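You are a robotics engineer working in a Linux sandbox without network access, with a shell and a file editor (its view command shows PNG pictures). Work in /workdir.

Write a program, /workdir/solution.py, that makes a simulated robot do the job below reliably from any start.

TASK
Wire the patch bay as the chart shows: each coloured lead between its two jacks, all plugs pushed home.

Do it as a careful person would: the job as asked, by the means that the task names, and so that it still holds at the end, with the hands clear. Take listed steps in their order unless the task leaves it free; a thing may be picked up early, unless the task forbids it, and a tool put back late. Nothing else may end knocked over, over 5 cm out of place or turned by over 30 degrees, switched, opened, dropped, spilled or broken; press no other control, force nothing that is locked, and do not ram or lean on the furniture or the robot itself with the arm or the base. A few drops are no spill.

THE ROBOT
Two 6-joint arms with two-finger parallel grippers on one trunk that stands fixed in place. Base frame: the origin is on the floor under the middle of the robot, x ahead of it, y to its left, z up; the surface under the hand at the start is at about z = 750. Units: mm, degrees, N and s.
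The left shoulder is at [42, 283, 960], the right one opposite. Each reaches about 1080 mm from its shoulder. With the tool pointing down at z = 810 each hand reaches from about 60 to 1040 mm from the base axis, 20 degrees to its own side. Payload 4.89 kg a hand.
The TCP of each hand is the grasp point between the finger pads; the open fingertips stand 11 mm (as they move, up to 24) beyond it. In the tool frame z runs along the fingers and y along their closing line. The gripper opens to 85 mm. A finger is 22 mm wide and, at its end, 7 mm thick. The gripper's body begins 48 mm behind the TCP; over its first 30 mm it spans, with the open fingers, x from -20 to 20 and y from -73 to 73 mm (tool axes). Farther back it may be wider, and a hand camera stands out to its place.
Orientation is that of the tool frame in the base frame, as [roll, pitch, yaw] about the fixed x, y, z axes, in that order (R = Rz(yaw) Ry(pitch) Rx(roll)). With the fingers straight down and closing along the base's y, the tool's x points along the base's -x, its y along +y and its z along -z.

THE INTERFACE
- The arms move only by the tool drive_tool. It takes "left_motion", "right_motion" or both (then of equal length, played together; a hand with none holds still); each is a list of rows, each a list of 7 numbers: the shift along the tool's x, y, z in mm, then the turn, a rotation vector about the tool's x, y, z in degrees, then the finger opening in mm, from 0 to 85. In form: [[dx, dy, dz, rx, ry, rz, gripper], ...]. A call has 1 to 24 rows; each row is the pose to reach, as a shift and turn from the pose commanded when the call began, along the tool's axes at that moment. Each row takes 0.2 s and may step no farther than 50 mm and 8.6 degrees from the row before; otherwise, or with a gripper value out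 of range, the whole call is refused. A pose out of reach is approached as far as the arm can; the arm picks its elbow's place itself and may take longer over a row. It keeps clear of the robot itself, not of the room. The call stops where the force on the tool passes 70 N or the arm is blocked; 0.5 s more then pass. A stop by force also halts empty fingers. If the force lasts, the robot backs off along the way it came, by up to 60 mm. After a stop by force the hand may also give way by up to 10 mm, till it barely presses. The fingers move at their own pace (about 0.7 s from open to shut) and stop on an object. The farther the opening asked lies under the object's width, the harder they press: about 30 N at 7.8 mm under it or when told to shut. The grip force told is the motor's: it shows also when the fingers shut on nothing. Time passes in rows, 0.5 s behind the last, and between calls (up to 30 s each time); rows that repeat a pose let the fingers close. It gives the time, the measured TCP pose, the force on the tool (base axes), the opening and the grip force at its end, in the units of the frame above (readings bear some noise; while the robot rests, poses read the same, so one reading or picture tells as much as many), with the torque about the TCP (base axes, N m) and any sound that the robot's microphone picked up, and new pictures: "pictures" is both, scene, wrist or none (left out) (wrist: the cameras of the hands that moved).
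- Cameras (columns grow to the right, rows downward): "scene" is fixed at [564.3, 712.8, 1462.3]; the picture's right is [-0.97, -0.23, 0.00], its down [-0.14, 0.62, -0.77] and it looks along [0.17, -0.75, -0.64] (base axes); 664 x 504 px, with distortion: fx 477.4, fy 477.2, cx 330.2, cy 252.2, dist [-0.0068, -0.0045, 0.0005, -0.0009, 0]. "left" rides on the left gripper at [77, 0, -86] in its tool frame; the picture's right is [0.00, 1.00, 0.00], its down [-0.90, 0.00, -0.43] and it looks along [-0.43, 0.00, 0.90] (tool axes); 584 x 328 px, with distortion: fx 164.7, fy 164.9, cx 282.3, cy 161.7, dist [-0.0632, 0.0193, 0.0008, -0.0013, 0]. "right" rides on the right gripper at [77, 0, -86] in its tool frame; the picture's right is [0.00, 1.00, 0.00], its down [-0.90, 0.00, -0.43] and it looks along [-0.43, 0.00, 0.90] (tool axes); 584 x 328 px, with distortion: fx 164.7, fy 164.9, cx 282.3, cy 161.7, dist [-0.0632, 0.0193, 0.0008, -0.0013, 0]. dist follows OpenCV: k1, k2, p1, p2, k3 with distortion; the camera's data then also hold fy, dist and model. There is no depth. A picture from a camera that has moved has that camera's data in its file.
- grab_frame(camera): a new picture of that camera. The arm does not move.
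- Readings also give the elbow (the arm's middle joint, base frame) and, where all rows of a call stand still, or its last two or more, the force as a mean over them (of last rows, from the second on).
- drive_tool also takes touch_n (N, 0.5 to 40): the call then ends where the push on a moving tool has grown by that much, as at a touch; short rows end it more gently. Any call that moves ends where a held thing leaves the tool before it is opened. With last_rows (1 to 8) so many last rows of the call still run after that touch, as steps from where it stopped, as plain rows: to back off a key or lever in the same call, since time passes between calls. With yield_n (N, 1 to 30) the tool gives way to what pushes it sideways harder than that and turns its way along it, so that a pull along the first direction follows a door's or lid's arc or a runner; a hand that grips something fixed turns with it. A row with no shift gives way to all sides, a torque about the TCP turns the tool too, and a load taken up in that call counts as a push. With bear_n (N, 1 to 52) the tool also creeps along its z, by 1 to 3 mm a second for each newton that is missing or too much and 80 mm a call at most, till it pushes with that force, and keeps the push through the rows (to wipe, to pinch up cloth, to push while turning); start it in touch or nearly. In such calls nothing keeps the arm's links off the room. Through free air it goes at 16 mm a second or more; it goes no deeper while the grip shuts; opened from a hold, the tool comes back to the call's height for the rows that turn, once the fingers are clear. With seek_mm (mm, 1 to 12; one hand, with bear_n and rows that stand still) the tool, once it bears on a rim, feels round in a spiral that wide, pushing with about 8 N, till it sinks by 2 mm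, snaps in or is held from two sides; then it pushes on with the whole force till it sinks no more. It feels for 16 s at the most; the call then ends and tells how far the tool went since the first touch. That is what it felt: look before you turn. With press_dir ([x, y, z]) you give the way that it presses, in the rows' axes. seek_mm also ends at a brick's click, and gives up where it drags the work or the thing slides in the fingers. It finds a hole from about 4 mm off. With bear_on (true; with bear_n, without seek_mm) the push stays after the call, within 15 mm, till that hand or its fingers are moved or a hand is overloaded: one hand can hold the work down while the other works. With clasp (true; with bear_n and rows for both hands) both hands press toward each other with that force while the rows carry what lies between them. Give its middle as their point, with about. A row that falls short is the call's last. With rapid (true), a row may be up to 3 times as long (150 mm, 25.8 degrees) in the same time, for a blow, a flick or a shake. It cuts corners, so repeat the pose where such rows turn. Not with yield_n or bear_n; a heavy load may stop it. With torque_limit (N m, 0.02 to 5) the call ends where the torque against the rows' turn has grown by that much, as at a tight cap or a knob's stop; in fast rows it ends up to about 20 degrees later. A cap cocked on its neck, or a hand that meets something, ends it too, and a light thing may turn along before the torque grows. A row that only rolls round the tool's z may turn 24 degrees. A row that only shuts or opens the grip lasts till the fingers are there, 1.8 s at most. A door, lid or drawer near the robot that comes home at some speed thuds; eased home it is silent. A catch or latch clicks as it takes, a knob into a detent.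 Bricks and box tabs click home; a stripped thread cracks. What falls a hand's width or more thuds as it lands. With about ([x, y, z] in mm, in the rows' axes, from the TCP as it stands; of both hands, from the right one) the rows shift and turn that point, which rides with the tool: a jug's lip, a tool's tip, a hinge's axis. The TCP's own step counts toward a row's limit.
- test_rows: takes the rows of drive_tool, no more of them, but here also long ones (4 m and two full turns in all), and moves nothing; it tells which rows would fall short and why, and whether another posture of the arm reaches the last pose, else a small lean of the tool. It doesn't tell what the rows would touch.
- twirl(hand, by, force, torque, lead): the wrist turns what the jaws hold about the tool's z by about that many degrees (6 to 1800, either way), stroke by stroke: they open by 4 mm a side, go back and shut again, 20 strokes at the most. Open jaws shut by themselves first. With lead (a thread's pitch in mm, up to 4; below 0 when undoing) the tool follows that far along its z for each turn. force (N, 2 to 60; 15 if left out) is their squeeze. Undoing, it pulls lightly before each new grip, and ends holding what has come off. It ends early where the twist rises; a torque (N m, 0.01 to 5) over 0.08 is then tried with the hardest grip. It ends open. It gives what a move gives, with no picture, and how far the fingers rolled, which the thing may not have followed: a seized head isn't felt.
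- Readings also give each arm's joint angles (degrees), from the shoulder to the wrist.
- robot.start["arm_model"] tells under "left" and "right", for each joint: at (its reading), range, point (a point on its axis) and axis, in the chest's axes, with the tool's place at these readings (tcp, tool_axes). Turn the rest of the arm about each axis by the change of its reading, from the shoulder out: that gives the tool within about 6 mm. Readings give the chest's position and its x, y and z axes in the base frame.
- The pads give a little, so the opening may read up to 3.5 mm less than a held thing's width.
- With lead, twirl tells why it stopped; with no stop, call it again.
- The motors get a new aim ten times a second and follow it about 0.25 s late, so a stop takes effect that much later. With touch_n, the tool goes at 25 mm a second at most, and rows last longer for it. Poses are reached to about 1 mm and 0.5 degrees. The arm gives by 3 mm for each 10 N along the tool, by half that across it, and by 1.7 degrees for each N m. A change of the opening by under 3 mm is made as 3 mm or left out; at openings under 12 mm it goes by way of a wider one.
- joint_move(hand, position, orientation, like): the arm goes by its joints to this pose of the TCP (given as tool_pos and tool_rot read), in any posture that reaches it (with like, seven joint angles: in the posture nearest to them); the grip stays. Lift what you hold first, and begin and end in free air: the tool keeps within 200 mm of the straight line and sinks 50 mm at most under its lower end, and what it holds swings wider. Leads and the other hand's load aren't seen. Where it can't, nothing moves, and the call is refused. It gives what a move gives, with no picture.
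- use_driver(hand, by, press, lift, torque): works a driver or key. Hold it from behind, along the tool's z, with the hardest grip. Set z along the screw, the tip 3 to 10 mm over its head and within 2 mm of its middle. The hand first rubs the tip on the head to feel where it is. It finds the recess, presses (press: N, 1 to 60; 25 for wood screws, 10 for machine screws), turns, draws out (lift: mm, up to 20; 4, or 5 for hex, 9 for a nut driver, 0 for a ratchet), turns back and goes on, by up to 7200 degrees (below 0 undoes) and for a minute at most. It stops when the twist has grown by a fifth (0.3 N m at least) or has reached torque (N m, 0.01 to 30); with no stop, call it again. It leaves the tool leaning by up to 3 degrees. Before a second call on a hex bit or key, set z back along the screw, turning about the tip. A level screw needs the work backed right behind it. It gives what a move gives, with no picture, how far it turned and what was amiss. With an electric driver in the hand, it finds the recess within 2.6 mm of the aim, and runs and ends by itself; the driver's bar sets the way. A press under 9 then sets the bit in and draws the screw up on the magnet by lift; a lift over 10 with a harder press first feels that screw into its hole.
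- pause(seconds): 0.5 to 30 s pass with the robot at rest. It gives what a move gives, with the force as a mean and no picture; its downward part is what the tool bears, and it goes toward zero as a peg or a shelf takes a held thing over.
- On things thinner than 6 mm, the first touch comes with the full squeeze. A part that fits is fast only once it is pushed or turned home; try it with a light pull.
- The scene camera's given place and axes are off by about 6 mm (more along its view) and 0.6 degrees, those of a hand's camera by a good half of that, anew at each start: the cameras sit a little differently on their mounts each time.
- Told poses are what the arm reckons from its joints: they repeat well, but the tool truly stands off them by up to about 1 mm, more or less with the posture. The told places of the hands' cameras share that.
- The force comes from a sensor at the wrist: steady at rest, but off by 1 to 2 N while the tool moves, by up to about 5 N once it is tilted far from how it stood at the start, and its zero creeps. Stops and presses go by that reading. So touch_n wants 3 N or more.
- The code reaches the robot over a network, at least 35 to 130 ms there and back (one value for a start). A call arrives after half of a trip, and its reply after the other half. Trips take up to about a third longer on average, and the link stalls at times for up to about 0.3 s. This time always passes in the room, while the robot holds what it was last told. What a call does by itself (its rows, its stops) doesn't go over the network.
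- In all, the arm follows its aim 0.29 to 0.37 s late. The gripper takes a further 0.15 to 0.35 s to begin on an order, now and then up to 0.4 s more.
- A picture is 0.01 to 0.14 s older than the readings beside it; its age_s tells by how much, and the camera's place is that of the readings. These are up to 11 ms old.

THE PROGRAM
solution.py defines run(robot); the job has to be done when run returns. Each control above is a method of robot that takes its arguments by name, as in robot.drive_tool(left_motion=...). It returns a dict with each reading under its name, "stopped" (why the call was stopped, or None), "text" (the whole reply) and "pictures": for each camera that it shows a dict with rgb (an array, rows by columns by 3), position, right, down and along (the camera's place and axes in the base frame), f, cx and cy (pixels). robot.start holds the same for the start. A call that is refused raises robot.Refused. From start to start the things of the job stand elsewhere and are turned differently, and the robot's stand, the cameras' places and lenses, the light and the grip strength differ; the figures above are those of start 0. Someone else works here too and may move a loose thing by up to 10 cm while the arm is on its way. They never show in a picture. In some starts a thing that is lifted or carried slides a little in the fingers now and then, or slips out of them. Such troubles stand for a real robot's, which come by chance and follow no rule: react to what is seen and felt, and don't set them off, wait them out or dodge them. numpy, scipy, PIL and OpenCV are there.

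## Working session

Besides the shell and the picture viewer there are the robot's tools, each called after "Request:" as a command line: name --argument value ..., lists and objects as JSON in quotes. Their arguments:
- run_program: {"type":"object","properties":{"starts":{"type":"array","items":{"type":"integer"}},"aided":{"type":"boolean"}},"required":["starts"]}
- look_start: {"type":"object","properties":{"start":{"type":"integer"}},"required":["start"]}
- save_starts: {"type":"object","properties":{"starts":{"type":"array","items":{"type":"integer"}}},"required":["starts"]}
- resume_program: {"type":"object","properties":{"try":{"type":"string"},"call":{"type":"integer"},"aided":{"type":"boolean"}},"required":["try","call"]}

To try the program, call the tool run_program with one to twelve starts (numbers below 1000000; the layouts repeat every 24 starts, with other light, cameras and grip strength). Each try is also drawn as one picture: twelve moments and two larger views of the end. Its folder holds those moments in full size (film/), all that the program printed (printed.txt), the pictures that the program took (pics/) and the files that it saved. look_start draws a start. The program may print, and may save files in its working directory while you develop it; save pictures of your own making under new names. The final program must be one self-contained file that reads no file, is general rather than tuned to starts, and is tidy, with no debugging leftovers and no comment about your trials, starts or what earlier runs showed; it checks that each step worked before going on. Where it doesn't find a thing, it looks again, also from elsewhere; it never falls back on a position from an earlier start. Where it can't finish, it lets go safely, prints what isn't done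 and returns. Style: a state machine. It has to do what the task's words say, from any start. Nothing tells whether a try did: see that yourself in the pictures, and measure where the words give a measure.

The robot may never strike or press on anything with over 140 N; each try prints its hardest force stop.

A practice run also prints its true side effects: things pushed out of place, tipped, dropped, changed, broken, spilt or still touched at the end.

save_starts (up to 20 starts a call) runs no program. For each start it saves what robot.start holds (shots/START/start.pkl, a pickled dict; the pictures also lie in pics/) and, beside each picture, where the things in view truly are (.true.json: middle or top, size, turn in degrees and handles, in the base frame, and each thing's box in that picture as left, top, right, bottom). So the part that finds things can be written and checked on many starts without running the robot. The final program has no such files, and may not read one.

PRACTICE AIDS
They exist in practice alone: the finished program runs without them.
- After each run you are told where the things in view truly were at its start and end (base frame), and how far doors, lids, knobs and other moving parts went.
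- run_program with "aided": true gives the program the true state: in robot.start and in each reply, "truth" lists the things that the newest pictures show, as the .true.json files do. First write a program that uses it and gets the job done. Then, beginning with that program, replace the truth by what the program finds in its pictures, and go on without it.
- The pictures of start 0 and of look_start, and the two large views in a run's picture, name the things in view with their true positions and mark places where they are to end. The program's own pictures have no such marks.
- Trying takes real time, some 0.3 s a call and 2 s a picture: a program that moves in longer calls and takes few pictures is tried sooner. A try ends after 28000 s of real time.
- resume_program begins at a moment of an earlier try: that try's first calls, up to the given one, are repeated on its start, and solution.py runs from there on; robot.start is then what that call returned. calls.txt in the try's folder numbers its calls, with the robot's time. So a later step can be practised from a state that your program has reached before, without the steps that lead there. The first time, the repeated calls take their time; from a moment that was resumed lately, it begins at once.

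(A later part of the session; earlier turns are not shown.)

View /workdir/tmp/v.png

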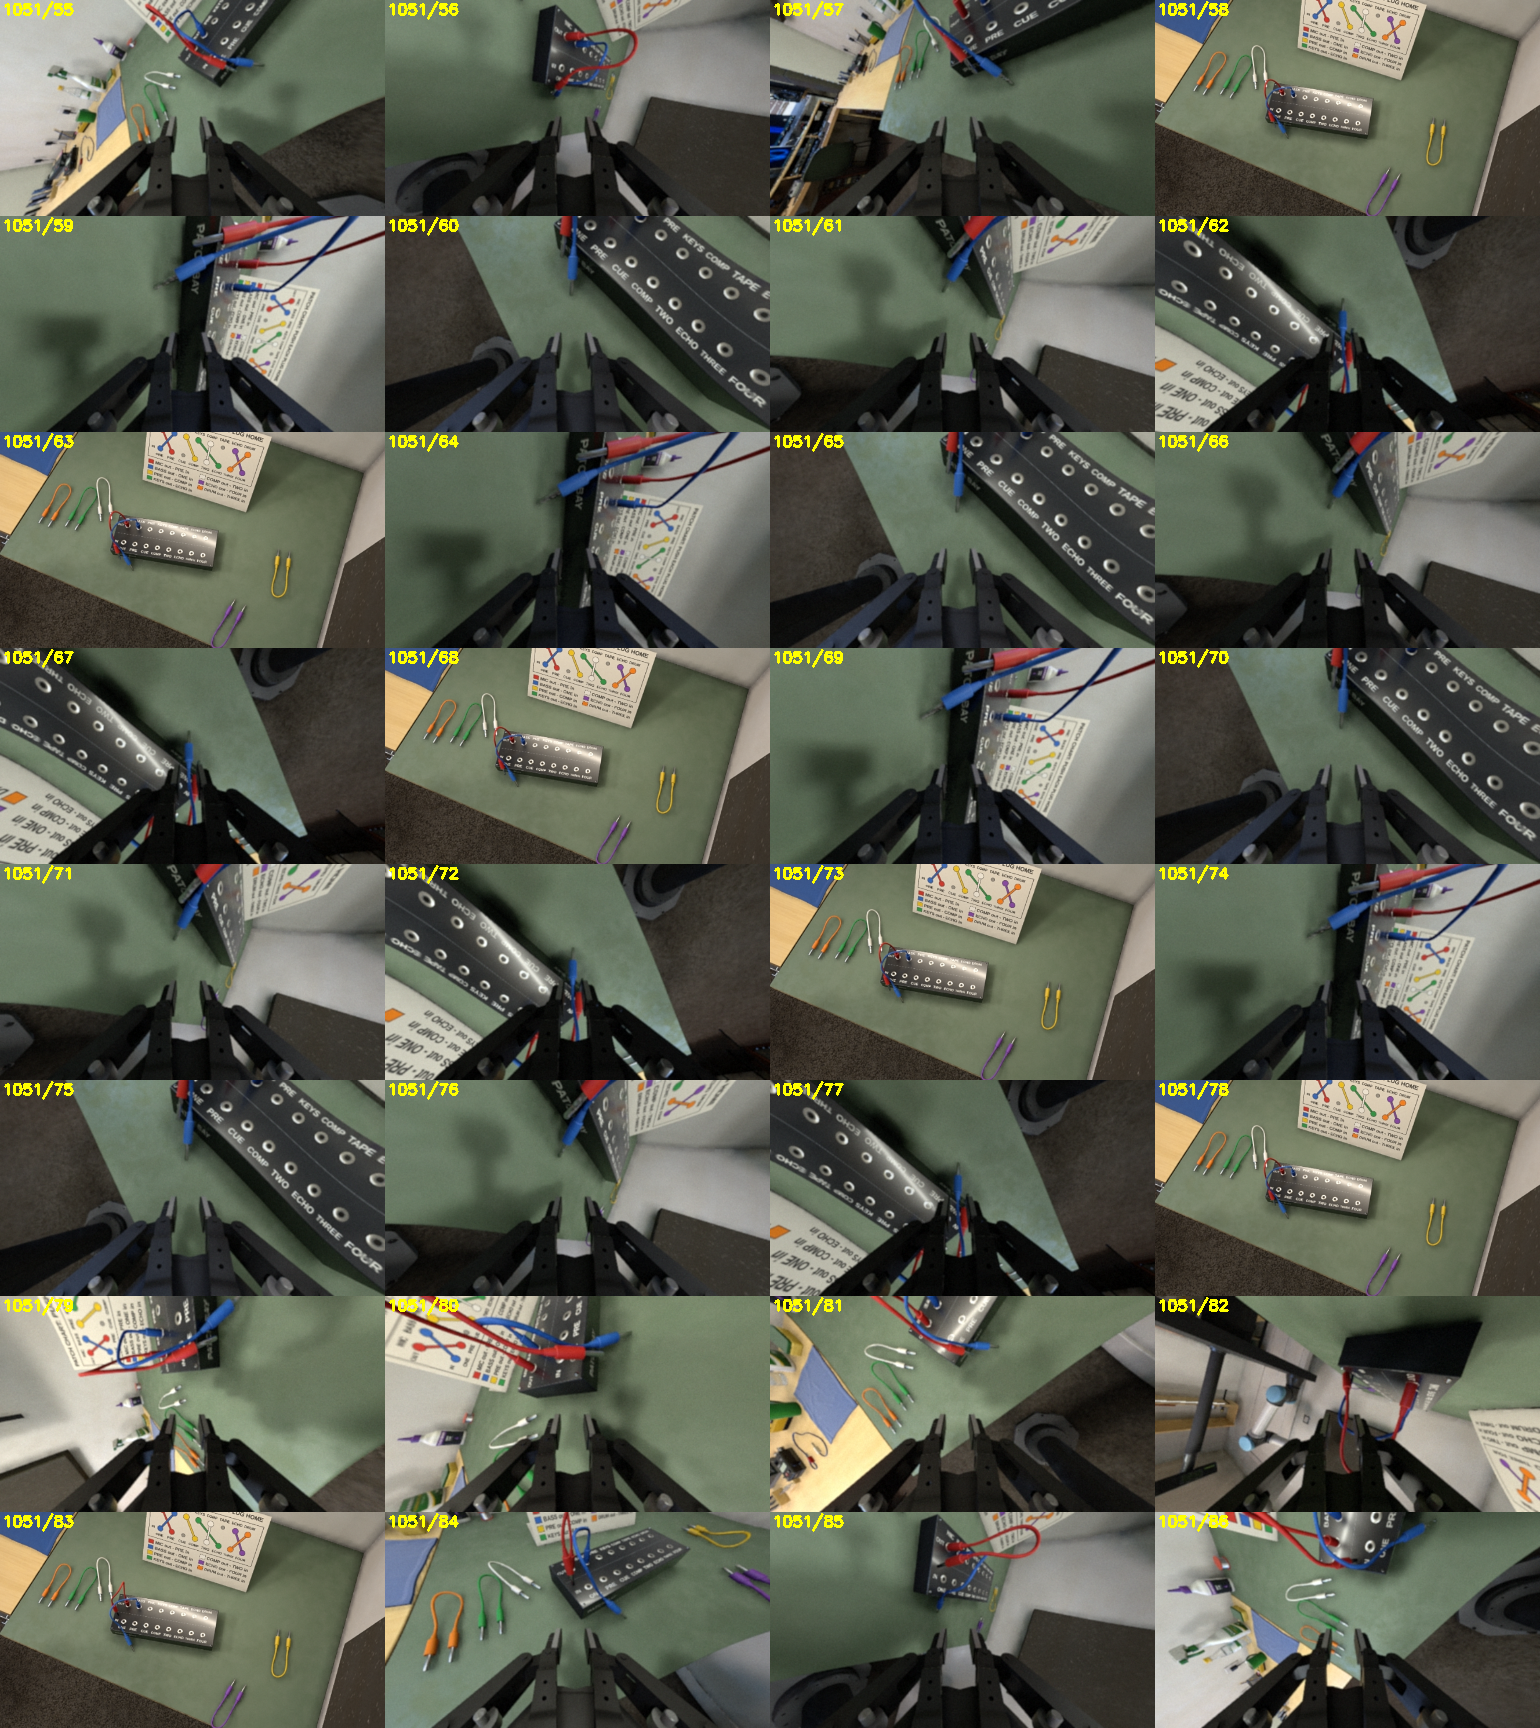

